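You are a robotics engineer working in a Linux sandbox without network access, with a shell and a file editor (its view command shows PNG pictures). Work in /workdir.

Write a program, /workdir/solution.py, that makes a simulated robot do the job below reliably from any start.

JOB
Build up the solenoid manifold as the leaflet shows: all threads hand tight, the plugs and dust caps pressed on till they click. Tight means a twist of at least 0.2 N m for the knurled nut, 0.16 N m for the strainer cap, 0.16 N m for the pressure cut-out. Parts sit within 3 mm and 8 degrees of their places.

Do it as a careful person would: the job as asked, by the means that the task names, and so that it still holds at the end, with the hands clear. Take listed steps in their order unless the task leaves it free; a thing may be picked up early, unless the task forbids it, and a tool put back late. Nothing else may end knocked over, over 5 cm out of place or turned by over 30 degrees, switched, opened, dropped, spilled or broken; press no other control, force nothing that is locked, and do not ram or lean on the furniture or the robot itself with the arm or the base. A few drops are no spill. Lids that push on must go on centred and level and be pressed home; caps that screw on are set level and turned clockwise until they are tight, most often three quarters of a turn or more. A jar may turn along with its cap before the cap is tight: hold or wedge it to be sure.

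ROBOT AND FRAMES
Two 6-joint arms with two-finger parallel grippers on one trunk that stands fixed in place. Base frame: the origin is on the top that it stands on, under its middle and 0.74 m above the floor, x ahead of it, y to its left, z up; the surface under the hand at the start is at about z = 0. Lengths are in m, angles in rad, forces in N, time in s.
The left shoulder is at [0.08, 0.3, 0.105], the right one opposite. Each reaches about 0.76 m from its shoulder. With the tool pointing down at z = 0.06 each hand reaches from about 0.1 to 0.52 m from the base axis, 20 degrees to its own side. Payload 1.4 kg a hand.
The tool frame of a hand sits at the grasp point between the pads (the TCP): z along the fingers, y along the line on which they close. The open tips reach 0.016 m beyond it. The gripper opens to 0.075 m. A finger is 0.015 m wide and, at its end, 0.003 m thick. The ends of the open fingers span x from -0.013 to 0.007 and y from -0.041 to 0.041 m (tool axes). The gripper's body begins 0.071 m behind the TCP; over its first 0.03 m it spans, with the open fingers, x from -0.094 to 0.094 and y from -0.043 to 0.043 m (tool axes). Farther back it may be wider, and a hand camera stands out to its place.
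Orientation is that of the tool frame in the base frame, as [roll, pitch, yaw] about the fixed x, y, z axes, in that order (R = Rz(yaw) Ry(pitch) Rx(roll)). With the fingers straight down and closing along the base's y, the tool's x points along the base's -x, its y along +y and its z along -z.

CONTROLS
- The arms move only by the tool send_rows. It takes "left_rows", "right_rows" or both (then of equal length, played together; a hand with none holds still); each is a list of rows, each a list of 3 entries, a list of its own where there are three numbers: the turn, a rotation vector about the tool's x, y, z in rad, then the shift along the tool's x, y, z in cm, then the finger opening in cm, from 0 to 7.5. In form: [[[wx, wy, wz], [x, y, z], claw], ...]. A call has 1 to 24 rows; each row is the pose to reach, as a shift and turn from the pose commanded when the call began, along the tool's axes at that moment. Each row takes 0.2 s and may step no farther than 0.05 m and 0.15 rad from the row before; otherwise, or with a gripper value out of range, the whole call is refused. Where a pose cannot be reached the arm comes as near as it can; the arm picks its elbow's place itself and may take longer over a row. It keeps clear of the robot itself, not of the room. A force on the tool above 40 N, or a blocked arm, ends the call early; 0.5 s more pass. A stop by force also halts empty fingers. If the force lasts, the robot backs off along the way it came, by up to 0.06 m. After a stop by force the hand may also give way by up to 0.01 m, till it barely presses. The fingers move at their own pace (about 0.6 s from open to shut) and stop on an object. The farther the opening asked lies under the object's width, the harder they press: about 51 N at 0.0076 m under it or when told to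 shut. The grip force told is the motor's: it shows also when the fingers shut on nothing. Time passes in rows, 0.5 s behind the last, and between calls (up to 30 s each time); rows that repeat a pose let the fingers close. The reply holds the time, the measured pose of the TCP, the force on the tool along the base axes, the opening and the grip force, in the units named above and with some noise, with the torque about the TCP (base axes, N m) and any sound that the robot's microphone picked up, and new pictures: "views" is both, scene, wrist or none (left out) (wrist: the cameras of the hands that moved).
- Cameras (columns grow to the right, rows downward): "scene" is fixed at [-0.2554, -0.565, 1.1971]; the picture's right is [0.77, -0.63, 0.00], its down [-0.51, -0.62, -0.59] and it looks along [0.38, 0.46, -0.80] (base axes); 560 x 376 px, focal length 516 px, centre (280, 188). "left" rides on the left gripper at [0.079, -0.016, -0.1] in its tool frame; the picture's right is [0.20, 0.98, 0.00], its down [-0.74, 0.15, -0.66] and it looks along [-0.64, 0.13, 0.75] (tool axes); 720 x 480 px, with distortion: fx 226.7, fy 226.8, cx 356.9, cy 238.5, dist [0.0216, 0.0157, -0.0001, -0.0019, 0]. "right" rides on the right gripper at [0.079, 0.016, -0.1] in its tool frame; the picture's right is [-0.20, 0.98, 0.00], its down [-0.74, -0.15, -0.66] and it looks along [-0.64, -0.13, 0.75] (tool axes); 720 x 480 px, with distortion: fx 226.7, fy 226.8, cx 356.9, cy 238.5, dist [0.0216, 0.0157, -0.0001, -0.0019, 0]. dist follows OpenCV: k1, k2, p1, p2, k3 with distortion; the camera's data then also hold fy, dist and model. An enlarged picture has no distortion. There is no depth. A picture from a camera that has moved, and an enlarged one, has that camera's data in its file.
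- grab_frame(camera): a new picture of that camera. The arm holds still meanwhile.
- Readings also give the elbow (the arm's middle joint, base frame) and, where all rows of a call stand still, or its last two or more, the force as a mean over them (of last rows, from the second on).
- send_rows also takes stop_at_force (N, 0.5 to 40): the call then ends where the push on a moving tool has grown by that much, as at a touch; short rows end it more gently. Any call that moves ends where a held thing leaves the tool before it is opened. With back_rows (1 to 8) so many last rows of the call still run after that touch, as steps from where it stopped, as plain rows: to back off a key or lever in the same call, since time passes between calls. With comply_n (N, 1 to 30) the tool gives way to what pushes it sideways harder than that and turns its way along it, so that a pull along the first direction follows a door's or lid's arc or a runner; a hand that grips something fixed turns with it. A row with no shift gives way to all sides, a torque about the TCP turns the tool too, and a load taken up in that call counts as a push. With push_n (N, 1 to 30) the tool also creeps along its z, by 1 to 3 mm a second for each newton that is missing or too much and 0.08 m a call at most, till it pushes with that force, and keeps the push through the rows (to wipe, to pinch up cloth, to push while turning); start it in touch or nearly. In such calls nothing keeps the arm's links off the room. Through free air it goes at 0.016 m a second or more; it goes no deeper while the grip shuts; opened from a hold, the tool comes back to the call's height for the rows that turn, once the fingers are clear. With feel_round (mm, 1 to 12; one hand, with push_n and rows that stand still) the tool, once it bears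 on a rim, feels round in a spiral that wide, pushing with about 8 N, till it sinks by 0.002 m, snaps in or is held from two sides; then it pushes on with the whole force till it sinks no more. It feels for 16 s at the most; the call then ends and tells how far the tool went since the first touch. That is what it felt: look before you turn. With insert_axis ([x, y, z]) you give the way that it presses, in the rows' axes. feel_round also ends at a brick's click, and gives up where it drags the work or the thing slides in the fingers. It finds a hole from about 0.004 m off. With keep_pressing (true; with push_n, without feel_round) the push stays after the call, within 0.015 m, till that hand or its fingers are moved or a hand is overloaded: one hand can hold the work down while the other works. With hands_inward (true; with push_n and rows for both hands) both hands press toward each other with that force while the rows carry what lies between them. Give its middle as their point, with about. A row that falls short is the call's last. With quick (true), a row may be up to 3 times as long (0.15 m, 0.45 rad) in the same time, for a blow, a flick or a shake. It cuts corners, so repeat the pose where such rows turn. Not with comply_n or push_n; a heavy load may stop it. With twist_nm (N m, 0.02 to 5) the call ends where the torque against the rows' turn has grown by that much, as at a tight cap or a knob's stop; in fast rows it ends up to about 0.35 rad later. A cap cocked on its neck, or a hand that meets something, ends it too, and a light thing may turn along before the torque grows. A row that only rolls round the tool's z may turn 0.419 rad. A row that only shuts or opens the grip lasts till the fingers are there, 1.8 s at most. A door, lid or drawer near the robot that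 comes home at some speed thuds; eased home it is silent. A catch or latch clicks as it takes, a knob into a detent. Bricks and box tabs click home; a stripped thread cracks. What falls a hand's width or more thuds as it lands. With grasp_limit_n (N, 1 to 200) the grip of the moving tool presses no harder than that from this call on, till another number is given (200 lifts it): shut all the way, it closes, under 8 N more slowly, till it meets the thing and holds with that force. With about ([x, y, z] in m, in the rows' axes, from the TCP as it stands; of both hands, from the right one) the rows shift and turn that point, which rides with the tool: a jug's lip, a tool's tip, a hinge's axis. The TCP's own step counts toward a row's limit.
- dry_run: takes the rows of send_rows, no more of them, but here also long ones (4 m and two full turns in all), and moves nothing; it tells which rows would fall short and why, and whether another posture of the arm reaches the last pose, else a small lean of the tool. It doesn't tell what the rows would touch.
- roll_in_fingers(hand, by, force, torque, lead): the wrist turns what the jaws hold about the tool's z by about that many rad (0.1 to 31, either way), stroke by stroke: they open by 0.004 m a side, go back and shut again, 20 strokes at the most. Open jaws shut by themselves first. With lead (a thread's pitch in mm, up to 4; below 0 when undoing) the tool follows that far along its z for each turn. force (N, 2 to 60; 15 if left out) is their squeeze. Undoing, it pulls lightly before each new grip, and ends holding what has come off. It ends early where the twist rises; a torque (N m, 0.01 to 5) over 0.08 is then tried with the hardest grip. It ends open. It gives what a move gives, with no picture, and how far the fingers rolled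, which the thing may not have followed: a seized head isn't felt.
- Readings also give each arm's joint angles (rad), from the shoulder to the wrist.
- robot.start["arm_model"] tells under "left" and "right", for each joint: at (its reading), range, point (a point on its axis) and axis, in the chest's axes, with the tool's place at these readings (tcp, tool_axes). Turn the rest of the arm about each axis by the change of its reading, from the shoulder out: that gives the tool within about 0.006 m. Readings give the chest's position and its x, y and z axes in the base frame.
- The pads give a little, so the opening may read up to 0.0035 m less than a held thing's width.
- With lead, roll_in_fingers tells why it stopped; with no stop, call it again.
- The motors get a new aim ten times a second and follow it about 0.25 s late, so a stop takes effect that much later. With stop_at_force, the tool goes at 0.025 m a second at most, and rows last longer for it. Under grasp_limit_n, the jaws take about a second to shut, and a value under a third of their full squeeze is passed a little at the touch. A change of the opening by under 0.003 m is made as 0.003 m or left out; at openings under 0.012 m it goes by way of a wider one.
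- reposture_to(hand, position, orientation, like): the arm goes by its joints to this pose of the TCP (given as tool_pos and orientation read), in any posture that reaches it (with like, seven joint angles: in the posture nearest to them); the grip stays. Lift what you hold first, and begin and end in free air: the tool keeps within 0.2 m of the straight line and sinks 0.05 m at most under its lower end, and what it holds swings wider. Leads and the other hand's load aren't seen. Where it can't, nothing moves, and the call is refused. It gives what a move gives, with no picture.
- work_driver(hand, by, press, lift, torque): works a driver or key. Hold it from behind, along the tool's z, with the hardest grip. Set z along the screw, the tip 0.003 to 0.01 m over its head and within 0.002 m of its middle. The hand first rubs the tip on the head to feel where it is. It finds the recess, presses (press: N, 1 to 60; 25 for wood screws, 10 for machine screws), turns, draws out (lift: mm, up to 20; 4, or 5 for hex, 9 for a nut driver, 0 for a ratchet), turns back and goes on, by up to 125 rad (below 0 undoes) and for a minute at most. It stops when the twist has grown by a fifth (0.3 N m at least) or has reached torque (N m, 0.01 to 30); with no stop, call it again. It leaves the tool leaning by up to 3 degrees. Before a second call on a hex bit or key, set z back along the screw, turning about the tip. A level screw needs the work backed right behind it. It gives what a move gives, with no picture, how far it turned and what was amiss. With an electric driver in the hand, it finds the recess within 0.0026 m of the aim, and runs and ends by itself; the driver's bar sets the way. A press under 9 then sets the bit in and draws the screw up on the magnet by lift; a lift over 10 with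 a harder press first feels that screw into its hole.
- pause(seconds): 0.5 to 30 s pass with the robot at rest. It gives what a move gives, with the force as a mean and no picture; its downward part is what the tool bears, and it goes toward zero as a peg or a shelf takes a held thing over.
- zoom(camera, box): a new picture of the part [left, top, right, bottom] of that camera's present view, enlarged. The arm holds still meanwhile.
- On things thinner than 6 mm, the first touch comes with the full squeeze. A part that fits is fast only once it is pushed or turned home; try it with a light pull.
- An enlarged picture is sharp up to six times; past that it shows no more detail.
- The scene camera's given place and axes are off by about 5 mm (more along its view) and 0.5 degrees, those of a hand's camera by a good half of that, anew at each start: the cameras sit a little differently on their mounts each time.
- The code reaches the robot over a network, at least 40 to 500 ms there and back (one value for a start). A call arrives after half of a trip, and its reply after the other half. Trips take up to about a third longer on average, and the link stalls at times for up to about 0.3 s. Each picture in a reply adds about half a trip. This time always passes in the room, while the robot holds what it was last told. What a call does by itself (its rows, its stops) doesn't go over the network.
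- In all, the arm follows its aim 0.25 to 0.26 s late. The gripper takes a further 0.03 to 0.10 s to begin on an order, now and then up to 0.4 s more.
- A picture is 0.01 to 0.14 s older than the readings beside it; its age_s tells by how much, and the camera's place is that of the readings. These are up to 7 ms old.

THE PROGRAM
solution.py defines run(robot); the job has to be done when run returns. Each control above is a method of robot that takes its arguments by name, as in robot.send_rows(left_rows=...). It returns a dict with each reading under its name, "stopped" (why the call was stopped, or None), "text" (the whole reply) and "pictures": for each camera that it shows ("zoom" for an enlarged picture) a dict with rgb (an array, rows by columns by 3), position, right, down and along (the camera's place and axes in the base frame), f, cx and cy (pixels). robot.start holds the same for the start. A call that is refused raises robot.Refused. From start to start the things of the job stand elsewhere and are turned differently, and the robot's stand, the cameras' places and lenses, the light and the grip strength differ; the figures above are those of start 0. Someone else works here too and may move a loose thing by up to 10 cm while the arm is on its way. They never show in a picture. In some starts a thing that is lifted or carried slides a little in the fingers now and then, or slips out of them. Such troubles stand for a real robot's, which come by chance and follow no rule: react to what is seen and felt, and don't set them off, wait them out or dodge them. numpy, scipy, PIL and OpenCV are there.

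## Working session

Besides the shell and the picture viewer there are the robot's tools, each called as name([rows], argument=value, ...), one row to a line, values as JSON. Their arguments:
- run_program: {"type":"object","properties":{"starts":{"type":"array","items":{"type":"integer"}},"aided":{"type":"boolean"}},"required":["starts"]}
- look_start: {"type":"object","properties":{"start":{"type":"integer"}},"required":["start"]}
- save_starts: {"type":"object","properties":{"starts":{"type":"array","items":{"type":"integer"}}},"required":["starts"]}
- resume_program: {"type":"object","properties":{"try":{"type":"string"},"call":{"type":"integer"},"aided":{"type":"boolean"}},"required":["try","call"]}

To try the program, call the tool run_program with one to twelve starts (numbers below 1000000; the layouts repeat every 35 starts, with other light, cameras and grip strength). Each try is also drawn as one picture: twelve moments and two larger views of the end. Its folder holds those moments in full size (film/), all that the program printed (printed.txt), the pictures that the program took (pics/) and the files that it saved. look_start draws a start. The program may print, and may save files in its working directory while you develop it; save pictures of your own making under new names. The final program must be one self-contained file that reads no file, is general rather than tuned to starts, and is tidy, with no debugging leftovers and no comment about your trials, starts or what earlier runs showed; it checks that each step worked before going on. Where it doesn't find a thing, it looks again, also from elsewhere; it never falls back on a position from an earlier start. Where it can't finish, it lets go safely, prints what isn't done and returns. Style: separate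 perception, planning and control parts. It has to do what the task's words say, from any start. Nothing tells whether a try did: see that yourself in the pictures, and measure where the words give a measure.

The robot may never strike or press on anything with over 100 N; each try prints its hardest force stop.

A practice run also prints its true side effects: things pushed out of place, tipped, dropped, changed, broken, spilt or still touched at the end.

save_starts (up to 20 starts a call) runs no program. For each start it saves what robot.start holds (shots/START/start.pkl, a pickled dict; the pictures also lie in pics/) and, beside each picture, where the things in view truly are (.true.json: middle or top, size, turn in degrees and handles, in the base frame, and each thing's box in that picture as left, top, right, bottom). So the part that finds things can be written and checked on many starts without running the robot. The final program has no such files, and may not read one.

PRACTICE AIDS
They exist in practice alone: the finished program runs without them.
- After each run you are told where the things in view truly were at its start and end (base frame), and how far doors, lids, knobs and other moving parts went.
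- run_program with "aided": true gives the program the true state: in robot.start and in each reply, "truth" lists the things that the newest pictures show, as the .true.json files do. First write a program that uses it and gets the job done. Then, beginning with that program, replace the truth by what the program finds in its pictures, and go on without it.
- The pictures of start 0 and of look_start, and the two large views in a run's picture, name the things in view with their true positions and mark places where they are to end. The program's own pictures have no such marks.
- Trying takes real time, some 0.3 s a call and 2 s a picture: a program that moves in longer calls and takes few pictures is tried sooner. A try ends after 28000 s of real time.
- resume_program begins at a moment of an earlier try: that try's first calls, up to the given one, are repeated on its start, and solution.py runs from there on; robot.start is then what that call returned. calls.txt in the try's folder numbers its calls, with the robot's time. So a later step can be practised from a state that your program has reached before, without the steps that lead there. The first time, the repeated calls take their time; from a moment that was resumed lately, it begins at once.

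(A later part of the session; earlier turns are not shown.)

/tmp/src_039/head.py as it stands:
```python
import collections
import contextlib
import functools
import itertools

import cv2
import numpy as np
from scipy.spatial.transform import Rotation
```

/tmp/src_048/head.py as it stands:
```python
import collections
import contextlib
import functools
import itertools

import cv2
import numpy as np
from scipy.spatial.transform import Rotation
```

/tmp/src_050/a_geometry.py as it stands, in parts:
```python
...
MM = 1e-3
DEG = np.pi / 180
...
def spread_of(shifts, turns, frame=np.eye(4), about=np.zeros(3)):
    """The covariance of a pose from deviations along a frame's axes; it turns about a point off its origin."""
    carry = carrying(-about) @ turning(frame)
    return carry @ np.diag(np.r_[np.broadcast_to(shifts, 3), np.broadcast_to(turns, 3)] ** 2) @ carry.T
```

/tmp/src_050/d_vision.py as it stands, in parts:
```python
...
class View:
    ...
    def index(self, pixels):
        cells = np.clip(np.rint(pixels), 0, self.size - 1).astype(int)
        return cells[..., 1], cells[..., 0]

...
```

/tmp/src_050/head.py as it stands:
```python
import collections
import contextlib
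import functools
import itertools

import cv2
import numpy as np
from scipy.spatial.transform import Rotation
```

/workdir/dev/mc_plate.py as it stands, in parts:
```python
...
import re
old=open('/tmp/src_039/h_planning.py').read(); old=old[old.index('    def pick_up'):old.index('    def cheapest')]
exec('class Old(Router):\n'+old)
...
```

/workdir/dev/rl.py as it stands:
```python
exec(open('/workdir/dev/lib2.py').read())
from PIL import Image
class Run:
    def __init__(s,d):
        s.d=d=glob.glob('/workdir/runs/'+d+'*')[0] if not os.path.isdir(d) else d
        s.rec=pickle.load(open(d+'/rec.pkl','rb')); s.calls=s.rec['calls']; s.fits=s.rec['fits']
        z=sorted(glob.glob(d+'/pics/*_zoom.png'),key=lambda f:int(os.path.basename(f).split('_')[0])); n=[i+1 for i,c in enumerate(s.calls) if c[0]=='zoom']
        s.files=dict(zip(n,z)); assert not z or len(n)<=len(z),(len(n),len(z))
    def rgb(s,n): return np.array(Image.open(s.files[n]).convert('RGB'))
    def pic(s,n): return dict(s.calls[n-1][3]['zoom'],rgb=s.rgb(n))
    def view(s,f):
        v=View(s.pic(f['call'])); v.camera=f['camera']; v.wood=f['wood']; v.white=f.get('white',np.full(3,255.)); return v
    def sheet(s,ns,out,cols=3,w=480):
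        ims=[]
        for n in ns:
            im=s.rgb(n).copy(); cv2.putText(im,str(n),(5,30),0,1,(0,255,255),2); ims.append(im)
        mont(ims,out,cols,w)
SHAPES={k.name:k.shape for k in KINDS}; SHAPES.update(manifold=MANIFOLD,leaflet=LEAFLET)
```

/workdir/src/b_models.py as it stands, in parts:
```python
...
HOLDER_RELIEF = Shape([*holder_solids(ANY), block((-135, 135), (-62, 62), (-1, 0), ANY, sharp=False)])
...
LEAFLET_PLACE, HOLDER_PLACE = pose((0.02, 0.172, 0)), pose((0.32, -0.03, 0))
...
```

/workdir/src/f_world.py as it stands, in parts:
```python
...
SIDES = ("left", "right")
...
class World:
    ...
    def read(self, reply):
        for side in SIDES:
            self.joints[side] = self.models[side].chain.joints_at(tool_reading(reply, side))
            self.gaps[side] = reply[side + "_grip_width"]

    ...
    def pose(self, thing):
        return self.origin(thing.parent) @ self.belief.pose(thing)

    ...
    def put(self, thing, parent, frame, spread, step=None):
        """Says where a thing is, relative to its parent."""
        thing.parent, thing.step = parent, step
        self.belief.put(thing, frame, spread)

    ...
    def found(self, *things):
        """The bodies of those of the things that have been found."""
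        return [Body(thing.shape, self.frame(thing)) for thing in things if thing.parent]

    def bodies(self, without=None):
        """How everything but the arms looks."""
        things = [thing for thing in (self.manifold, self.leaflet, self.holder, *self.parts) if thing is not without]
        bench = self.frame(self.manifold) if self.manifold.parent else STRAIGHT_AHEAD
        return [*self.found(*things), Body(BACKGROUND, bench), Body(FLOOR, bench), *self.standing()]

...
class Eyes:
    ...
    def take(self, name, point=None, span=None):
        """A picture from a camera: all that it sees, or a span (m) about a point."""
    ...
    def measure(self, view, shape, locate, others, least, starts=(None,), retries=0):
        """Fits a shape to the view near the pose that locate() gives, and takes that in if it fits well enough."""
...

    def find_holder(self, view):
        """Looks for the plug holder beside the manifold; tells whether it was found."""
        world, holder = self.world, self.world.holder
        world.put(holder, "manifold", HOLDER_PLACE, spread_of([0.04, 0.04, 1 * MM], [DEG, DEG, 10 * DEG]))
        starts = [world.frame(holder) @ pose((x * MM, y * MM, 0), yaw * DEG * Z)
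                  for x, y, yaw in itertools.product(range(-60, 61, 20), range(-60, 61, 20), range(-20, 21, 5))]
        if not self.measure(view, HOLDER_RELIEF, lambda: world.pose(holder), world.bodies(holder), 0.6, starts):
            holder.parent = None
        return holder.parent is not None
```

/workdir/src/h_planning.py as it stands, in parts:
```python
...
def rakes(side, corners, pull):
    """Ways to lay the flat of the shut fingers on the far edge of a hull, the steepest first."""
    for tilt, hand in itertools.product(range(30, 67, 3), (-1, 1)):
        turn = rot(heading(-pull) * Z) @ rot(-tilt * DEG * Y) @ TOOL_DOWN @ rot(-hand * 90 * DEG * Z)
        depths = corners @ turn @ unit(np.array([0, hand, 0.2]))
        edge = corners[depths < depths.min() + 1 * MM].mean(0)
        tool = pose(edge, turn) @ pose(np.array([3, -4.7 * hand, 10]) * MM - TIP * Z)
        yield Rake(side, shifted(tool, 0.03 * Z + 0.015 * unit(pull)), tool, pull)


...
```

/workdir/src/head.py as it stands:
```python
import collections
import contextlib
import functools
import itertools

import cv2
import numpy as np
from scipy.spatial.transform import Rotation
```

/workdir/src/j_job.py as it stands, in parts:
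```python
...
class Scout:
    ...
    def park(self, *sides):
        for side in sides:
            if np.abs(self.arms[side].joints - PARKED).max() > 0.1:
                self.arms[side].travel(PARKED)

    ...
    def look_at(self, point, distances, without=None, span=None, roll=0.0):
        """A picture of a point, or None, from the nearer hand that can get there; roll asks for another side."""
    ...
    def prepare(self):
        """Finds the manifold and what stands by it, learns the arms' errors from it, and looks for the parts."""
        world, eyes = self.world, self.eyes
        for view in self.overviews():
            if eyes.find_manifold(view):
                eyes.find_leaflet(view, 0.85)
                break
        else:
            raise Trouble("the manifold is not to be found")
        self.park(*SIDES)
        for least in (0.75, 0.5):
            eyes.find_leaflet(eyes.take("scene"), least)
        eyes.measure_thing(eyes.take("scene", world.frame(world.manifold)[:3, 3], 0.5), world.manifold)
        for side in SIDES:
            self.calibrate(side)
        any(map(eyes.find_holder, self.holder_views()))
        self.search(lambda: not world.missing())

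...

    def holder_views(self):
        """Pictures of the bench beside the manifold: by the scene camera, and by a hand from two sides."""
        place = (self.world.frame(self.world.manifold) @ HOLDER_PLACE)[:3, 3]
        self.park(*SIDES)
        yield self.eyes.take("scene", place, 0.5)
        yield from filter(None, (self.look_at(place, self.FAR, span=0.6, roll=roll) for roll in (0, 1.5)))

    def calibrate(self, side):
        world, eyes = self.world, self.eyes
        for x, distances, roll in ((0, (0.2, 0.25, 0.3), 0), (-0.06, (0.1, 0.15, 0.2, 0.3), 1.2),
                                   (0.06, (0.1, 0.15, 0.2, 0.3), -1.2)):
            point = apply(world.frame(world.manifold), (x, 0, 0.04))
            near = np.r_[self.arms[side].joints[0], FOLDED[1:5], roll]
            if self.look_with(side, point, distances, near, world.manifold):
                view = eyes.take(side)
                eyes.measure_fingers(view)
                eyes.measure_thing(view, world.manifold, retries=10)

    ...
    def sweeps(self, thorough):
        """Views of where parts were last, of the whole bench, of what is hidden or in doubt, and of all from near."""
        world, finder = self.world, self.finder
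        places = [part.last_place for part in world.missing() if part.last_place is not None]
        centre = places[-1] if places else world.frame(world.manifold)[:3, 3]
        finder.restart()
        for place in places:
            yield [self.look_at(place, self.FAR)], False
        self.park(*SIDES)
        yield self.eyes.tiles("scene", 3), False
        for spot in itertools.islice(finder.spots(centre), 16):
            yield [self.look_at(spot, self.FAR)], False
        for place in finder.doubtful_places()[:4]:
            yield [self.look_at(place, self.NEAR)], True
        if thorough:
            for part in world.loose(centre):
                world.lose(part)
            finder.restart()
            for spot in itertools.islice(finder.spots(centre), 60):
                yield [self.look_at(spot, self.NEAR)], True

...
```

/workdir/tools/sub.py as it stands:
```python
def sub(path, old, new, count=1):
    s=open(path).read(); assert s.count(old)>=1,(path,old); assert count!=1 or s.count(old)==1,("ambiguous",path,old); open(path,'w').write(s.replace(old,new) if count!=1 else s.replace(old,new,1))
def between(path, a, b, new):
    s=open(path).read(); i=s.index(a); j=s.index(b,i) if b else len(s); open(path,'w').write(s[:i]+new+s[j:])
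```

run_program(starts=[28,63,27,20,24,0], aided=true)

```text
start 28: the program ran to its end; ended at 237 s after 100 calls; force stops 0; side effects: none; picture: runs/053_start28/film.png
truly, at the start (base frame, m): seal ring middle [0.287, 0.303, 0.004], turned 123.0 degrees; valve coil middle [0.408, 0.332, 0.02], turned 67.0 degrees; seal ring middle [0.414, 0.609, 0.004], turned 167.0 degrees; valve coil middle [0.646, 0.443, 0.02], turned -174.0 degrees; seal ring middle [0.481, 0.395, 0.004], turned -119.0 degrees; valve coil middle [0.717, 0.595, 0.02], turned 156.0 degrees; mesh strainer middle [0.499, 0.615, 0.024], turned -23.0 degrees; knurled nut middle [0.233, 0.206, 0.008], turned 54.0 degrees; coil plug middle [0.151, 0.034, 0.015], turned 133.0 degrees; knurled nut middle [0.252, 0.137, 0.008], turned -15.0 degrees; coil plug middle [0.343, 0.197, 0.015], turned 137.0 degrees; knurled nut middle [-0.005, 0.097, 0.008], turned -148.0 degrees; coil plug middle [0.021, -0.084, 0.013], turned 93.0 degrees; strainer cap middle [0.739, 0.346, 0.014], turned 55.0 degrees; pressure cut-out middle [0.517, 0.156, 0.013], turned -161.0 degrees; dust cap middle [0.221, -0.234, 0.008], turned 109.0 degrees
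truly, at the end (base frame, m): seal ring middle [0.287, 0.303, 0.004], turned 123.0 degrees; valve coil middle [0.408, 0.332, 0.02], turned 67.0 degrees; seal ring middle [0.414, 0.609, 0.004], turned 167.0 degrees; valve coil middle [0.646, 0.443, 0.02], turned -174.0 degrees; seal ring middle [0.481, 0.395, 0.004], turned -119.0 degrees; valve coil middle [0.631, 0.554, 0.02], turned 152.0 degrees; mesh strainer middle [0.499, 0.615, 0.024], turned -23.0 degrees; knurled nut middle [0.233, 0.206, 0.008], turned 54.0 degrees; knurled nut middle [0.252, 0.137, 0.008], turned -15.0 degrees; coil plug middle [0.343, 0.197, 0.015], turned 137.0 degrees; knurled nut middle [-0.005, 0.097, 0.008], turned -148.0 degrees; coil plug middle [0.021, -0.084, 0.013], turned 93.0 degrees; strainer cap middle [0.67, 0.346, 0.014], turned 52.0 degrees; pressure cut-out middle [0.517, 0.156, 0.013], turned -161.0 degrees; flux tub middle [0.351, -0.612, 0.03], turned 39.0 degrees; spray can middle [0.427, -0.547, 0.1], turned 53.0 degrees
holder scene True q0.93 n401 [297. -32.  -0.] [0.2 0.6 4.3] cpu 20
rake strainer cap [743. 341.  13.] tilt 54 [-70.  -4.   0.] 73
strainer cap [673. 342.  13.] 1.0
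rake red coil [719. 590.  20.] tilt 66 [-91. -40.   0.] 86
red coil [633. 550.  20.] 1.0
end 235s cpu 80

start 63: the program ran to its end; ended at 201 s after 93 calls; force stops 0; side effects: none; picture: runs/053_start63/film.png
truly, at the start (base frame, m): seal ring middle [0.287, 0.303, 0.004], turned 123.0 degrees; valve coil middle [0.408, 0.332, 0.02], turned 67.0 degrees; seal ring middle [0.414, 0.609, 0.004], turned 167.0 degrees; valve coil middle [0.646, 0.443, 0.02], turned -174.0 degrees; seal ring middle [0.481, 0.395, 0.004], turned -119.0 degrees; valve coil middle [0.717, 0.595, 0.02], turned 156.0 degrees; mesh strainer middle [0.499, 0.615, 0.024], turned -23.0 degrees; knurled nut middle [0.233, 0.206, 0.008], turned 54.0 degrees; coil plug middle [0.151, 0.034, 0.015], turned 133.0 degrees; knurled nut middle [0.252, 0.137, 0.008], turned -15.0 degrees; coil plug middle [0.343, 0.197, 0.015], turned 137.0 degrees; knurled nut middle [-0.005, 0.097, 0.008], turned -148.0 degrees; coil plug middle [0.021, -0.084, 0.013], turned 93.0 degrees; strainer cap middle [0.739, 0.346, 0.014], turned 55.0 degrees; pressure cut-out middle [0.517, 0.156, 0.013], turned -161.0 degrees; dust cap middle [0.291, -0.054, 0.008], turned -33.0 degrees
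truly, at the end (base frame, m): seal ring middle [0.287, 0.303, 0.004], turned 123.0 degrees; valve coil middle [0.408, 0.332, 0.02], turned 67.0 degrees; seal ring middle [0.414, 0.609, 0.004], turned 167.0 degrees; valve coil middle [0.646, 0.443, 0.02], turned -174.0 degrees; seal ring middle [0.481, 0.395, 0.004], turned -119.0 degrees; valve coil middle [0.628, 0.551, 0.02], turned 152.0 degrees; mesh strainer middle [0.499, 0.615, 0.024], turned -23.0 degrees; knurled nut middle [0.233, 0.206, 0.008], turned 54.0 degrees; coil plug middle [0.151, 0.034, 0.015], turned 133.0 degrees; knurled nut middle [0.252, 0.137, 0.008], turned -15.0 degrees; coil plug middle [0.343, 0.197, 0.015], turned 137.0 degrees; coil plug middle [0.021, -0.084, 0.013], turned 93.0 degrees; strainer cap middle [0.671, 0.346, 0.014], turned 52.0 degrees; pressure cut-out middle [0.517, 0.156, 0.013], turned -161.0 degrees; dust cap middle [0.291, -0.054, 0.008], turned -33.0 degrees; flux tub middle [0.351, -0.612, 0.03], turned 39.0 degrees
holder scene True q0.90 n359 [297. -31.  -0.] [0.1 0.6 4.1] cpu 20
rake strainer cap [744. 340.  13.] tilt 54 [-70.  -4.   0.] 66
strainer cap [675. 343.  13.] 1.0
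rake red coil [721. 589.  20.] tilt 66 [-92. -40.   0.] 79
red coil [632. 548.  20.] 1.0
end 197s cpu 85

start 27: the program ran to its end; ended at 56 s after 16 calls; force stops 0; side effects: none; picture: runs/053_start27/film.png
truly, at the start (base frame, m): seal ring middle [0.085, 0.122, 0.004], turned -145.0 degrees; valve coil middle [0.192, -0.115, 0.02], turned -19.0 degrees; seal ring middle [0.113, 0.002, 0.004], turned -107.0 degrees; valve coil middle [0.253, -0.248, 0.02], turned 68.0 degrees; seal ring middle [0.393, -0.064, 0.004], turned 143.0 degrees; valve coil middle [0.294, 0.037, 0.02], turned 124.0 degrees; mesh strainer middle [0.464, -0.14, 0.024], turned -129.0 degrees; knurled nut middle [0.218, -0.349, 0.008], turned 137.0 degrees; coil plug middle [0.454, -0.497, 0.013], turned -179.0 degrees; knurled nut middle [0.274, -0.343, 0.008], turned 160.0 degrees; coil plug middle [0.321, -0.758, 0.013], turned -167.0 degrees; knurled nut middle [0.526, -0.653, 0.008], turned 100.0 degrees; coil plug middle [0.349, -0.607, 0.013], turned 120.0 degrees; strainer cap middle [0.48, -0.013, 0.014], turned -124.0 degrees; pressure cut-out middle [0.395, -0.75, 0.013], turned 93.0 degrees; dust cap middle [0.511, -0.598, 0.008], turned 54.0 degrees
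truly, at the end (base frame, m): seal ring middle [0.085, 0.122, 0.004], turned -145.0 degrees; seal ring middle [0.113, 0.002, 0.004], turned -107.0 degrees; valve coil middle [0.253, -0.248, 0.02], turned 68.0 degrees; valve coil middle [0.294, 0.037, 0.02], turned 124.0 degrees; mesh strainer middle [0.464, -0.14, 0.024], turned -129.0 degrees; knurled nut middle [0.218, -0.349, 0.008], turned 137.0 degrees; coil plug middle [0.454, -0.497, 0.013], turned -179.0 degrees; knurled nut middle [0.274, -0.343, 0.008], turned 160.0 degrees; coil plug middle [0.321, -0.758, 0.013], turned -167.0 degrees; knurled nut middle [0.526, -0.653, 0.008], turned 100.0 degrees; coil plug middle [0.349, -0.607, 0.013], turned 120.0 degrees; strainer cap middle [0.48, -0.013, 0.014], turned -124.0 degrees; pressure cut-out middle [0.395, -0.75, 0.013], turned 93.0 degrees; dust cap middle [0.511, -0.598, 0.008], turned 54.0 degrees; dust cap middle [0.231, -0.677, 0.008], turned 155.0 degrees; plug holder middle [0.303, -0.618, 0.011], turned -74.0 degrees
holder scene True q0.77 n407 [318. -89.  -0.] [ 0.1 -0.1 10.3] cpu 19
holder right True q0.92 n598 [322. -86.  -0.] [ 0.8  0.1 11. ] cpu 20
end 55s cpu 50

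start 20: the program ran to its end; ended at 69 s after 20 calls; force stops 0; side effects: none; picture: runs/053_start20/film.png
truly, at the start (base frame, m): seal ring middle [0.228, -0.074, 0.004], turned 175.0 degrees; valve coil middle [0.138, 0.169, 0.02], turned -75.0 degrees; seal ring middle [0.367, 0.092, 0.004], turned -76.0 degrees; valve coil middle [0.142, -0.102, 0.02], turned 103.0 degrees; seal ring middle [0.145, 0.224, 0.004], turned 95.0 degrees; valve coil middle [0.446, 0.117, 0.02], turned 61.0 degrees; mesh strainer middle [0.33, 0.143, 0.024], turned 121.0 degrees; knurled nut middle [0.538, -0.433, 0.008], turned -105.0 degrees; coil plug middle [0.416, -0.607, 0.013], turned 87.0 degrees; knurled nut middle [0.227, -0.26, 0.008], turned 173.0 degrees; coil plug middle [0.493, -0.589, 0.013], turned -172.0 degrees; knurled nut middle [0.255, -0.325, 0.008], turned -83.0 degrees; coil plug middle [0.488, -0.506, 0.013], turned -32.0 degrees; strainer cap middle [0.166, 0.1, 0.014], turned 80.0 degrees; pressure cut-out middle [0.432, -0.689, 0.013], turned 42.0 degrees; dust cap middle [0.27, -0.48, 0.008], turned -134.0 degrees
truly, at the end (base frame, m): seal ring middle [0.228, -0.074, 0.004], turned 175.0 degrees; valve coil middle [0.138, 0.169, 0.02], turned -75.0 degrees; seal ring middle [0.367, 0.092, 0.004], turned -76.0 degrees; valve coil middle [0.142, -0.102, 0.02], turned 103.0 degrees; valve coil middle [0.446, 0.117, 0.02], turned 61.0 degrees; mesh strainer middle [0.33, 0.143, 0.024], turned 121.0 degrees; knurled nut middle [0.538, -0.433, 0.008], turned -105.0 degrees; coil plug middle [0.416, -0.607, 0.013], turned 87.0 degrees; knurled nut middle [0.227, -0.26, 0.008], turned 173.0 degrees; coil plug middle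 [0.493, -0.589, 0.013], turned -172.0 degrees; knurled nut middle [0.255, -0.325, 0.008], turned -83.0 degrees; coil plug middle [0.488, -0.506, 0.013], turned -32.0 degrees; strainer cap middle [0.166, 0.1, 0.014], turned 80.0 degrees; pressure cut-out middle [0.432, -0.689, 0.013], turned 42.0 degrees; dust cap middle [0.27, -0.48, 0.008], turned -134.0 degrees; dust cap middle [0.576, -0.614, 0.008], turned 89.0 degrees
holder scene True q0.93 n390 [308. -27.  -0.] [0.2 0.7 8.3] cpu 22
holder scene True q0.94 n391 [309. -27.  -0.] [0.2 0.6 8.2] cpu 22
end 46s cpu 58

start 24: the program ran to its end; ended at 67 s after 19 calls; force stops 0; side effects: none; picture: runs/053_start24/film.png
truly, at the start (base frame, m): seal ring middle [0.457, -0.038, 0.004], turned -70.0 degrees; valve coil middle [0.251, -0.069, 0.02], turned -159.0 degrees; seal ring middle [0.177, -0.249, 0.004], turned -112.0 degrees; valve coil middle [0.406, 0.036, 0.02], turned 36.0 degrees; seal ring middle [0.228, -0.168, 0.004], turned 111.0 degrees; valve coil middle [0.328, 0.193, 0.02], turned -117.0 degrees; mesh strainer middle [0.516, -0.193, 0.024], turned 79.0 degrees; knurled nut middle [0.516, -0.325, 0.008], turned -68.0 degrees; coil plug middle [0.385, -0.591, 0.013], turned -55.0 degrees; knurled nut middle [0.267, -0.604, 0.008], turned -144.0 degrees; coil plug middle [0.457, -0.727, 0.013], turned 116.0 degrees; knurled nut middle [0.365, -0.762, 0.008], turned 23.0 degrees; coil plug middle [0.473, -0.491, 0.013], turned -117.0 degrees; strainer cap middle [0.171, 0.134, 0.014], turned -34.0 degrees; pressure cut-out middle [0.644, -0.469, 0.013], turned 97.0 degrees; dust cap middle [0.286, -0.4, 0.008], turned 29.0 degrees
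truly, at the end (base frame, m): seal ring middle [0.457, -0.038, 0.004], turned -70.0 degrees; valve coil middle [0.251, -0.069, 0.02], turned -159.0 degrees; seal ring middle [0.177, -0.249, 0.004], turned -112.0 degrees; valve coil middle [0.406, 0.036, 0.02], turned 36.0 degrees; seal ring middle [0.228, -0.168, 0.004], turned 111.0 degrees; valve coil middle [0.328, 0.193, 0.02], turned -117.0 degrees; mesh strainer middle [0.516, -0.193, 0.024], turned 79.0 degrees; knurled nut middle [0.516, -0.325, 0.008], turned -68.0 degrees; coil plug middle [0.385, -0.591, 0.013], turned -55.0 degrees; knurled nut middle [0.267, -0.604, 0.008], turned -144.0 degrees; coil plug middle [0.457, -0.727, 0.013], turned 116.0 degrees; knurled nut middle [0.365, -0.762, 0.008], turned 23.0 degrees; coil plug middle [0.473, -0.491, 0.013], turned -117.0 degrees; strainer cap middle [0.171, 0.134, 0.014], turned -34.0 degrees; pressure cut-out middle [0.644, -0.469, 0.013], turned 97.0 degrees; dust cap middle [0.286, -0.4, 0.008], turned 29.0 degrees
holder scene True q0.93 n380 [328. -67.  -0.] [ 0.4  0.8 -2.7] cpu 21
holder right True q0.80 n175 [264. -63.  -0.] [ 0.   0.4 -2.9] cpu 21
end 67s cpu 53

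start 0: the program ran to its end; ended at 72 s after 22 calls; force stops 0; side effects: none; picture: runs/053_start0/film.png
truly, at the start (base frame, m): seal ring middle [0.221, 0.168, 0.004], turned 94.0 degrees; valve coil middle [0.174, 0.244, 0.02], turned -83.0 degrees; seal ring middle [0.328, 0.429, 0.004], turned 26.0 degrees; valve coil middle [0.252, 0.263, 0.02], turned 174.0 degrees; seal ring middle [0.377, 0.496, 0.004], turned 117.0 degrees; valve coil middle [0.451, 0.272, 0.02], turned -176.0 degrees; mesh strainer middle [0.502, 0.408, 0.024], turned 157.0 degrees; knurled nut middle [0.087, 0.135, 0.008], turned 127.0 degrees; coil plug middle [0.244, 0.093, 0.013], turned -1.0 degrees; knurled nut middle [0.145, 0.039, 0.008], turned -115.0 degrees; coil plug middle [0.357, 0.045, 0.021], turned 24.0 degrees; knurled nut middle [0.457, 0.031, 0.008], turned 108.0 degrees; coil plug middle [0.181, -0.092, 0.013], turned 8.0 degrees; strainer cap middle [0.275, 0.642, 0.014], turned -152.0 degrees; pressure cut-out middle [0.227, -0.3, 0.013], turned -18.0 degrees; dust cap middle [0.458, 0.095, 0.008], turned -158.0 degrees
truly, at the end (base frame, m): seal ring middle [0.221, 0.168, 0.004], turned 94.0 degrees; valve coil middle [0.174, 0.244, 0.02], turned -83.0 degrees; seal ring middle [0.328, 0.429, 0.004], turned 26.0 degrees; valve coil middle [0.252, 0.263, 0.02], turned 174.0 degrees; seal ring middle [0.377, 0.496, 0.004], turned 117.0 degrees; valve coil middle [0.451, 0.272, 0.02], turned -176.0 degrees; mesh strainer middle [0.502, 0.408, 0.024], turned 157.0 degrees; knurled nut middle [0.087, 0.135, 0.008], turned 127.0 degrees; coil plug middle [0.244, 0.093, 0.013], turned -1.0 degrees; knurled nut middle [0.145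, 0.039, 0.008], turned -115.0 degrees; coil plug middle [0.357, 0.045, 0.021], turned 24.0 degrees; knurled nut middle [0.457, 0.031, 0.008], turned 108.0 degrees; coil plug middle [0.181, -0.092, 0.013], turned 8.0 degrees; strainer cap middle [0.275, 0.642, 0.014], turned -152.0 degrees; pressure cut-out middle [0.227, -0.3, 0.013], turned -18.0 degrees; dust cap middle [0.458, 0.095, 0.008], turned -158.0 degrees
holder scene True q1.00 n91 [322. -25.  -0.] [ 0.4 -0.1 -0.2] cpu 18
holder scene True q0.99 n92 [322. -25.  -0.] [ 0.4 -0.2 -0.3] cpu 18
end 53s cpu 49
```

```bash
cd /workdir && cat > /tmp/edit2.py <<'E'
import sys; sys.path.insert(0,'tools')
from sub import sub, between
B,F,G,H,I,J=['src/%s.py'%n for n in ('b_models','f_world','g_finder','h_planning','i_control','j_job')]
s=open(F).read(); s=s[:s.index('    def find_holder')]+'''    def find_holder(self, view):
        """Looks for the plug holder beside the manifold, across its length and then along; tells if it is found."""
        world, holder, frame = self.world, self.world.holder, HOLDER_PLACE
        across = [pose(y * MM * Y, yaw * DEG * Z) for y in range(-98, 99, 14) for yaw in range(-24, 25, 4)]
        along = [pose(x * MM * X) for x in range(-99, 100, 9)]
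        for least, offsets in ((0.3, across), (0.7, along)):
            world.put(holder, "manifold", frame, spread_of([0.04, 0.04, 1 * MM], [DEG, DEG, 10 * DEG]))
            starts = [world.frame(holder) @ offset for offset in offsets]
            if not self.measure(view, HOLDER_RELIEF, lambda: world.pose(holder), world.bodies(holder), least, starts):
                holder.parent = None
                return False
            frame = self.belief.values[holder]
        return True
'''
open(F,'w').write(s)
sub(H,"range(30, 67, 3)","range(30, 76, 3)")
sub(J,'''        any(map(eyes.find_holder, self.holder_views()))
''','''        self.locate_holder()
''')
between(J,'    def holder_views(self):','    def calibrate(self, side):','''    def locate_holder(self):
        """Looks for the plug holder with the scene camera and, if need be, with a hand from two sides."""
        place = (self.world.frame(self.world.manifold) @ HOLDER_PLACE)[:3, 3]
        self.park(*SIDES)
        closer = (self.look_at(place, self.FAR, span=0.6, roll=roll) for roll in (0, 1.5))
        for view in itertools.chain([self.eyes.take("scene", place, 0.5)], filter(None, closer)):
            if self.eyes.find_holder(view):
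                break

''')
sub(J,'''        if thorough:
            for part''','''        if thorough:
            self.locate_holder()
            for part''')
E
cat tools/sub.py | head -20; python3 /tmp/edit2.py; grep -n -A14 "def locate_holder" src/j_job.py; cat dev/confirm_test.py
```

```text
def sub(path, old, new, count=1):
    s=open(path).read(); assert s.count(old)>=1,(path,old); assert count!=1 or s.count(old)==1,("ambiguous",path,old); open(path,'w').write(s.replace(old,new) if count!=1 else s.replace(old,new,1))
def between(path, a, b, new):
    s=open(path).read(); i=s.index(a); j=s.index(b,i) if b else len(s); open(path,'w').write(s[:i]+new+s[j:])
69:    def locate_holder(self):
70-        """Looks for the plug holder with the scene camera and, if need be, with a hand from two sides."""
71-        place = (self.world.frame(self.world.manifold) @ HOLDER_PLACE)[:3, 3]
72-        self.park(*SIDES)
73-        closer = (self.look_at(place, self.FAR, span=0.6, roll=roll) for roll in (0, 1.5))
74-        for view in itertools.chain([self.eyes.take("scene", place, 0.5)], filter(None, closer)):
75-            if self.eyes.find_holder(view):
76-                break
77-
78-    def calibrate(self, side):
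79-        world, eyes = self.world, self.eyes
80-        for x, distances, roll in ((0, (0.2, 0.25, 0.3), 0), (-0.06, (0.1, 0.15, 0.2, 0.3), 1.2),
81-                                   (0.06, (0.1, 0.15, 0.2, 0.3), -1.2)):
82-            point = apply(world.frame(world.manifold), (x, 0, 0.04))
83-            near = np.r_[self.arms[side].joints[0], FOLDED[1:5], roll]
# confirm_test.py RUN start:calls -> identify as confirm does, with the believed part
import sys
exec(open('/workdir/dev/mk.py').read())
ims=[]
_ev=evidence
def evidence(a,b):
    e=_ev(a,b); print('   ev %.3f q%.2f n%d'%(e,a.quality,a.count),end=''); return e
for a in sys.argv[2:]:
    s,ns=a.split(':'); R=Run('/workdir/runs/%s_start%s'%(sys.argv[1],s))
    for n in map(int,ns.split(',')):
        for S in [x for x in R.rec['sights'] if x['call']==n][:1]:
            w,v=view_from(R,snap_at(R,n)); K=KB[S['kind']]
            p=next((p for p in w.loose(S['place'],0.03) if p.kind is K),None)
            class E: world=w
            f=Finder(E).identify(v,S['place'],[K],0.018,p)
            print('\n',s,n,K.name,f.frame[2,:3].round(1),'m%.0f q%.2f'%(f.merit,f.quality),'was %.2f'%S['quality'],'raw %.2f'%(f.fit.quality if f.fit else 0),v.name,(apply(f.frame,K.hull.middle)/MM).round(1))
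            im=v.rgb.copy()
            if f.fit:
                for q,ok in zip(f.fit.pixels,f.fit.seen): cv2.circle(im,(int(round(q[0])),int(round(q[1]))),1,(0,255,0) if ok>0.3 else (255,0,255),-1)
            c=np.int32(v.project(apply(f.frame,K.hull.middle))); h=int(2*K.shape.radius*v.scale(f.frame[:3,3])); im=np.pad(im,((h,h),(h,h),(0,0)))[c[1]:c[1]+2*h,c[0]:c[0]+2*h]
            im=cv2.resize(im,(300,300),interpolation=cv2.INTER_CUBIC); cv2.putText(im,'%s:%d'%(s,n),(5,20),0,0.6,(0,255,255),2); ims.append(im)
mont(ims,'/workdir/pics/a.png',min(5,len(ims)),300)
```

```bash
cd /workdir && cat build.sh && wc -l src/*.py && grep -n "find_holder" -r src | head && ls runs | tail -12
```

```text
#!/bin/bash
# usage: build.sh [dev files...]  -> solution.py
cd /workdir
python3 - "$@" <<'P'
import sys,glob
parts=[open(f).read().strip('\n') for f in ['src/head.py']+sorted(glob.glob('src/[a-z]_*.py'))+sys.argv[1:]]
open('solution.py','w').write('\n\n\n'.join(parts).replace('Rotation\n\n\n# ===','Rotation\n\n# ===')+'\n')
P
python3 -m py_compile solution.py && wc -l solution.py
   222 src/a_geometry.py
   273 src/b_models.py
    79 src/c_kinematics.py
   270 src/d_vision.py
   137 src/e_belief.py
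   315 src/f_world.py
   253 src/g_finder.py
   432 src/h_planning.py
     9 src/head.py
   321 src/i_control.py
   487 src/j_job.py
  2798 total
src/f_world.py:303:    def find_holder(self, view):
src/j_job.py:75:            if self.eyes.find_holder(view):
050_start26
050_start27
050_start28
050_start29
050_start30
050_start31
053_start0
053_start20
053_start24
053_start27
053_start28
053_start63
```

```bash
cd /workdir && grep -n -i "holder" src/*.py | cut -c1-170 && cat dev/mk.py dev/hpics.py dev/holder_stats.py
```

```text
src/b_models.py:181:def holder_solids(colour):
src/b_models.py:182:    """The plug holder: a bar with three collars."""
src/b_models.py:189:# The holder has the bench's colour, so it is told by its relief alone.
src/b_models.py:190:HOLDER = Shape(holder_solids(WOOD))
src/b_models.py:191:HOLDER_RELIEF = Shape([*holder_solids(ANY), block((-135, 135), (-62, 62), (-1, 0), ANY, sharp=False)])
src/b_models.py:193:# About where the leaflet and the holder stand, seen from the manifold.
src/b_models.py:194:LEAFLET_PLACE, HOLDER_PLACE = pose((0.02, 0.172, 0)), pose((0.32, -0.03, 0))
src/f_world.py:33:        self.manifold, self.leaflet, self.holder = Thing(MANIFOLD), Thing(LEAFLET), Thing(HOLDER)
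src/f_world.py:126:        things = [thing for thing in (self.manifold, self.leaflet, self.holder, *self.parts) if thing is not without]
src/f_world.py:142:        return [leaflet, *self.found(self.manifold, self.holder), Body(BACKGROUND, frame)]
src/f_world.py:303:    def find_holder(self, view):
src/f_world.py:304:        """Looks for the plug holder beside the manifold, across its length and then along; tells if it is found."""
src/f_world.py:305:        world, holder, frame = self.world, self.world.holder, HOLDER_PLACE
src/f_world.py:309:            world.put(holder, "manifold", frame, spread_of([0.04, 0.04, 1 * MM], [DEG, DEG, 10 * DEG]))
src/f_world.py:310:            starts = [world.frame(holder) @ offset for offset in offsets]
src/f_world.py:311:            if not self.measure(view, HOLDER_RELIEF, lambda: world.pose(holder), world.bodies(holder), least, starts):
src/f_world.py:312:                holder.parent = None
src/f_world.py:314:            frame = self.belief.values[holder]
src/g_finder.py:36:        """The height of what lies under each point: the bench, the manifold's plate or the holder."""
src/g_finder.py:38:        for body in self.world.found(self.world.manifold, self.world.holder):
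src/j_job.py:58:        self.locate_holder()
src/j_job.py:69:    def locate_holder(self):
src/j_job.py:70:        """Looks for the plug holder with the scene camera and, if need be, with a hand from two sides."""
src/j_job.py:71:        place = (self.world.frame(self.world.manifold) @ HOLDER_PLACE)[:3, 3]
src/j_job.py:75:            if self.eyes.find_holder(view):
src/j_job.py:111:            self.locate_holder()
exec(open('/workdir/dev/rl.py').read())
KB={k.name:k for k in KINDS}
def world_from(R,snap):
    w=World(R.rec['start'])
    w.joints.update(snap.get('all_joints') or snap['joints']); w.gaps.update(snap['gaps'])
    for k,v in snap['values'].items(): w.belief.values[k]=v.copy()
    w.belief.covariance*=0.003
    tiny=spread_of(1*MM,0.5*DEG)
    for name,parent,f in snap['things']:
        t=w.manifold if name=='manifold' else w.leaflet if name=='leaflet' else next(p for p in w.missing() if p.kind.name==name)
        w.put(t,parent,inv(w.origin(parent).frame)@f,tiny)
        if parent in SIDES: t.grasp=t.kind.grasps[0]
        if parent=='manifold' and t.kind:
            t.step=min((s for s in STEPS if s.kind is t.kind),key=lambda s:np.linalg.norm(w.seat(s,s.seat)[:3,3]-f[:3,3]))
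    return w
def view_from(R,snap,w=None):
    w=w or world_from(R,snap); v=R.view(snap); v.name=snap['name']
    v.robot=[b for side in SIDES for b in w.arm_bodies(side) if side!=v.name or b.shape not in (HAND,LIMB_SHAPES[4])]
    if v.name in SIDES: v.robot.append(Body(PALM,w.origin(v.name).frame))
    return w,v
def snap_at(R,call): return next(s for s in R.rec['snaps'] if s['call']==call)
def hold_s(h): return "%s(%.3f %.3f) t%d o%.0f c%.1f" % (h.side[0], *h.tool[:2, 3], np.arccos(-h.tool[2, 2].clip(-1, 1)) / DEG * np.sign(h.tool[2, 0]), (h.opening - h.grasp.width) * 500, h.cost) + (" s%.1f" % h.stroke if h.stroke else "")
PAL={WOOD:(200,165,110),DARK:(30,30,30),SLATE:(80,80,90),LIGHT:(215,215,215),STEEL:(150,150,150),BRASS:(190,150,40),COPPER:(200,110,60),RED:(200,30,30),GREEN:(30,130,60),BLUE:(40,60,200),ANY:(120,60,140)}
def draw(bodies,centre,span=0.25,n=360,eye=None):
    """a ray-cast picture of bodies, from above unless an eye is given"""
    centre=np.asarray(centre,float); eye=centre+np.array([-1e-3,0,1.5]) if eye is None else np.asarray(eye,float)
    a=unit(centre-eye); r=unit(np.cross(a,Z)); d=np.cross(a,r); g=np.linspace(-span/2,span/2,n)
    rays=unit((centre+g[None,:,None]*r+g[:,None,None]*d-eye).reshape(-1,3)); dep=np.full(len(rays),np.inf); im=np.full((len(rays),3),235.)*(1,0.9,0.75)
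    for b in bodies:
        F=inv(b.frame); e=apply(F,eye); rr=rays@F[:3,:3].T
        for s in b.shape.solids:
            k,t,f=s.hit(e,rr); m=t<dep[k]; k,t,f=k[m],t[m],f[m]; dep[k]=t
            im[k]=np.array(PAL[s.colour])*(0.65+0.35*np.abs((s.normals[f]@b.frame[:3,:3].T)@unit(np.array([-.4,.3,.8]))))[:,None]
    im=im.reshape(n,n,3); D=np.minimum(dep,9).reshape(n,n); edge=(np.abs(np.diff(D,axis=0,prepend=D[:1]))>0.004)|(np.abs(np.diff(D,axis=1,prepend=D[:,:1]))>0.004); im[edge]*=0.4
    return im.astype(np.uint8)
def stage_world(d,stage='inspected'):
    R=Run(d); return world_from(R,pickle.load(open(R.d+'/stages.pkl','rb'))[stage])
def why(w,p,step=None,top=6):
    """for the hopeful holds at the part's place (or seat): what is nearest"""
    r=Router(w,p)
    if step: r.add([seat_station(w,step)])
    st=r.stations[-1]; rows=[]
    names={id(MANIFOLD):'manifold',id(HOLDER):'holder',id(LEAFLET_HULL):'leaflet',id(MAST):'mast',id(PEDESTAL):'pedestal',id(FOOT_PLATE):'foot',**{id(k.hull):k.name for k in KINDS}}
    for arm in range(2):
        sp=r.spaces[arm]; tools,costs=r.hopeful_costs(st,arm,np.arange(len(r.grasps)))
        for g,s in np.argwhere(np.isfinite(costs)):
            J=sp.model.inverse(np.array([shifted(tools[g,s],h*Z) for h in np.linspace(0,st.lift,5)]))[0]; op=r.grasps[g].width+6*MM
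            ab,ap=sp.distances(J,op,False,0.012); rows.append((min(ap.min(),0.02),arm,g,s,ab.min(),J,op,tools[g,s]))
    rows.sort(key=lambda x:-x[0]); print(p.kind.name,(w.middle(p)/MM).round(),'hopeful',len(rows))
    for ap,arm,g,s,ab,J,op,t in rows[:top]:
        sp=r.spaces[arm]; O=sp.obstacles; res=[]
        for b in [None]+O:
            sp.obstacles=[b] if b else []; d=sp.distances(J,op,False,0.012)[1]; res.append((d.min(),names.get(id(b.shape),'arm') if b else 'self',int(d.argmin())))
        sp.obstacles=O; best=min(res,key=lambda x:x[0]+(x[1]!='self')*1e-6)
        print('  ',SIDES[arm][0],'w%.0f'%(r.grasps[g].width/MM),'tilt %.0f'%(np.arccos(-t[2,2])/DEG*np.sign(t[2,0])),'J',J[0].round(2),'apart %.1f above %.1f'%(ap/MM,ab/MM),best[1:])
    return rows
def part_at(w,p): return w.loose(np.r_[p,0]*MM)[0]
exec(open('/workdir/dev/mk.py').read())
def pics_of(d,count=60):
    for f in sorted(glob.glob(d+'/pics/*_zoom.png'),key=lambda f:int(os.path.basename(f).split('_')[0]))[:count]:
        j=json.load(open(f[:-3]+'json')); yield f,dict(j,rgb=np.array(Image.open(f).convert('RGB')))
exec(open('/workdir/dev/mk.py').read())
def truths(n):
    out=[]
    for f in glob.glob('/workdir/shots/%d/pics/*.true.json'%n): out+=json.load(open(f))['things']
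    return out
def first(n):
    st=pickle.load(open('/workdir/shots/%d/start.pkl'%n,'rb'))
    class Rb: start=st
    w=World(st); E=Eyes(Rb,w); v=E.adopt('scene',st['pictures']['scene']); ok=E.find_manifold(v)
    return w,E,v,ok
if __name__=='__main__':
  N=sorted(int(os.path.basename(d)) for d in glob.glob('/workdir/shots/*')); seen=collections.Counter()
  for n in sorted(N,key=lambda n:(n%35,n)):
    h=[t for t in truths(n) if t['name']=='plug holder']
    if not h or seen[n%35]>1: continue
    seen[n%35]+=1
    w,E,v,ok=first(n)
    if not ok: print(n,'no manifold'); continue
    f=w.frame(w.manifold); print(n%35,n,'man',(f[:2,3]/MM).round(),round(heading(f[:,0])/DEG),'holder',(apply(inv(f),h[0]['centre'])/MM).round()[:2],round(h[0]['yaw']-heading(f[:,0])/DEG), h[0].get('size') if n<3 else '')
```

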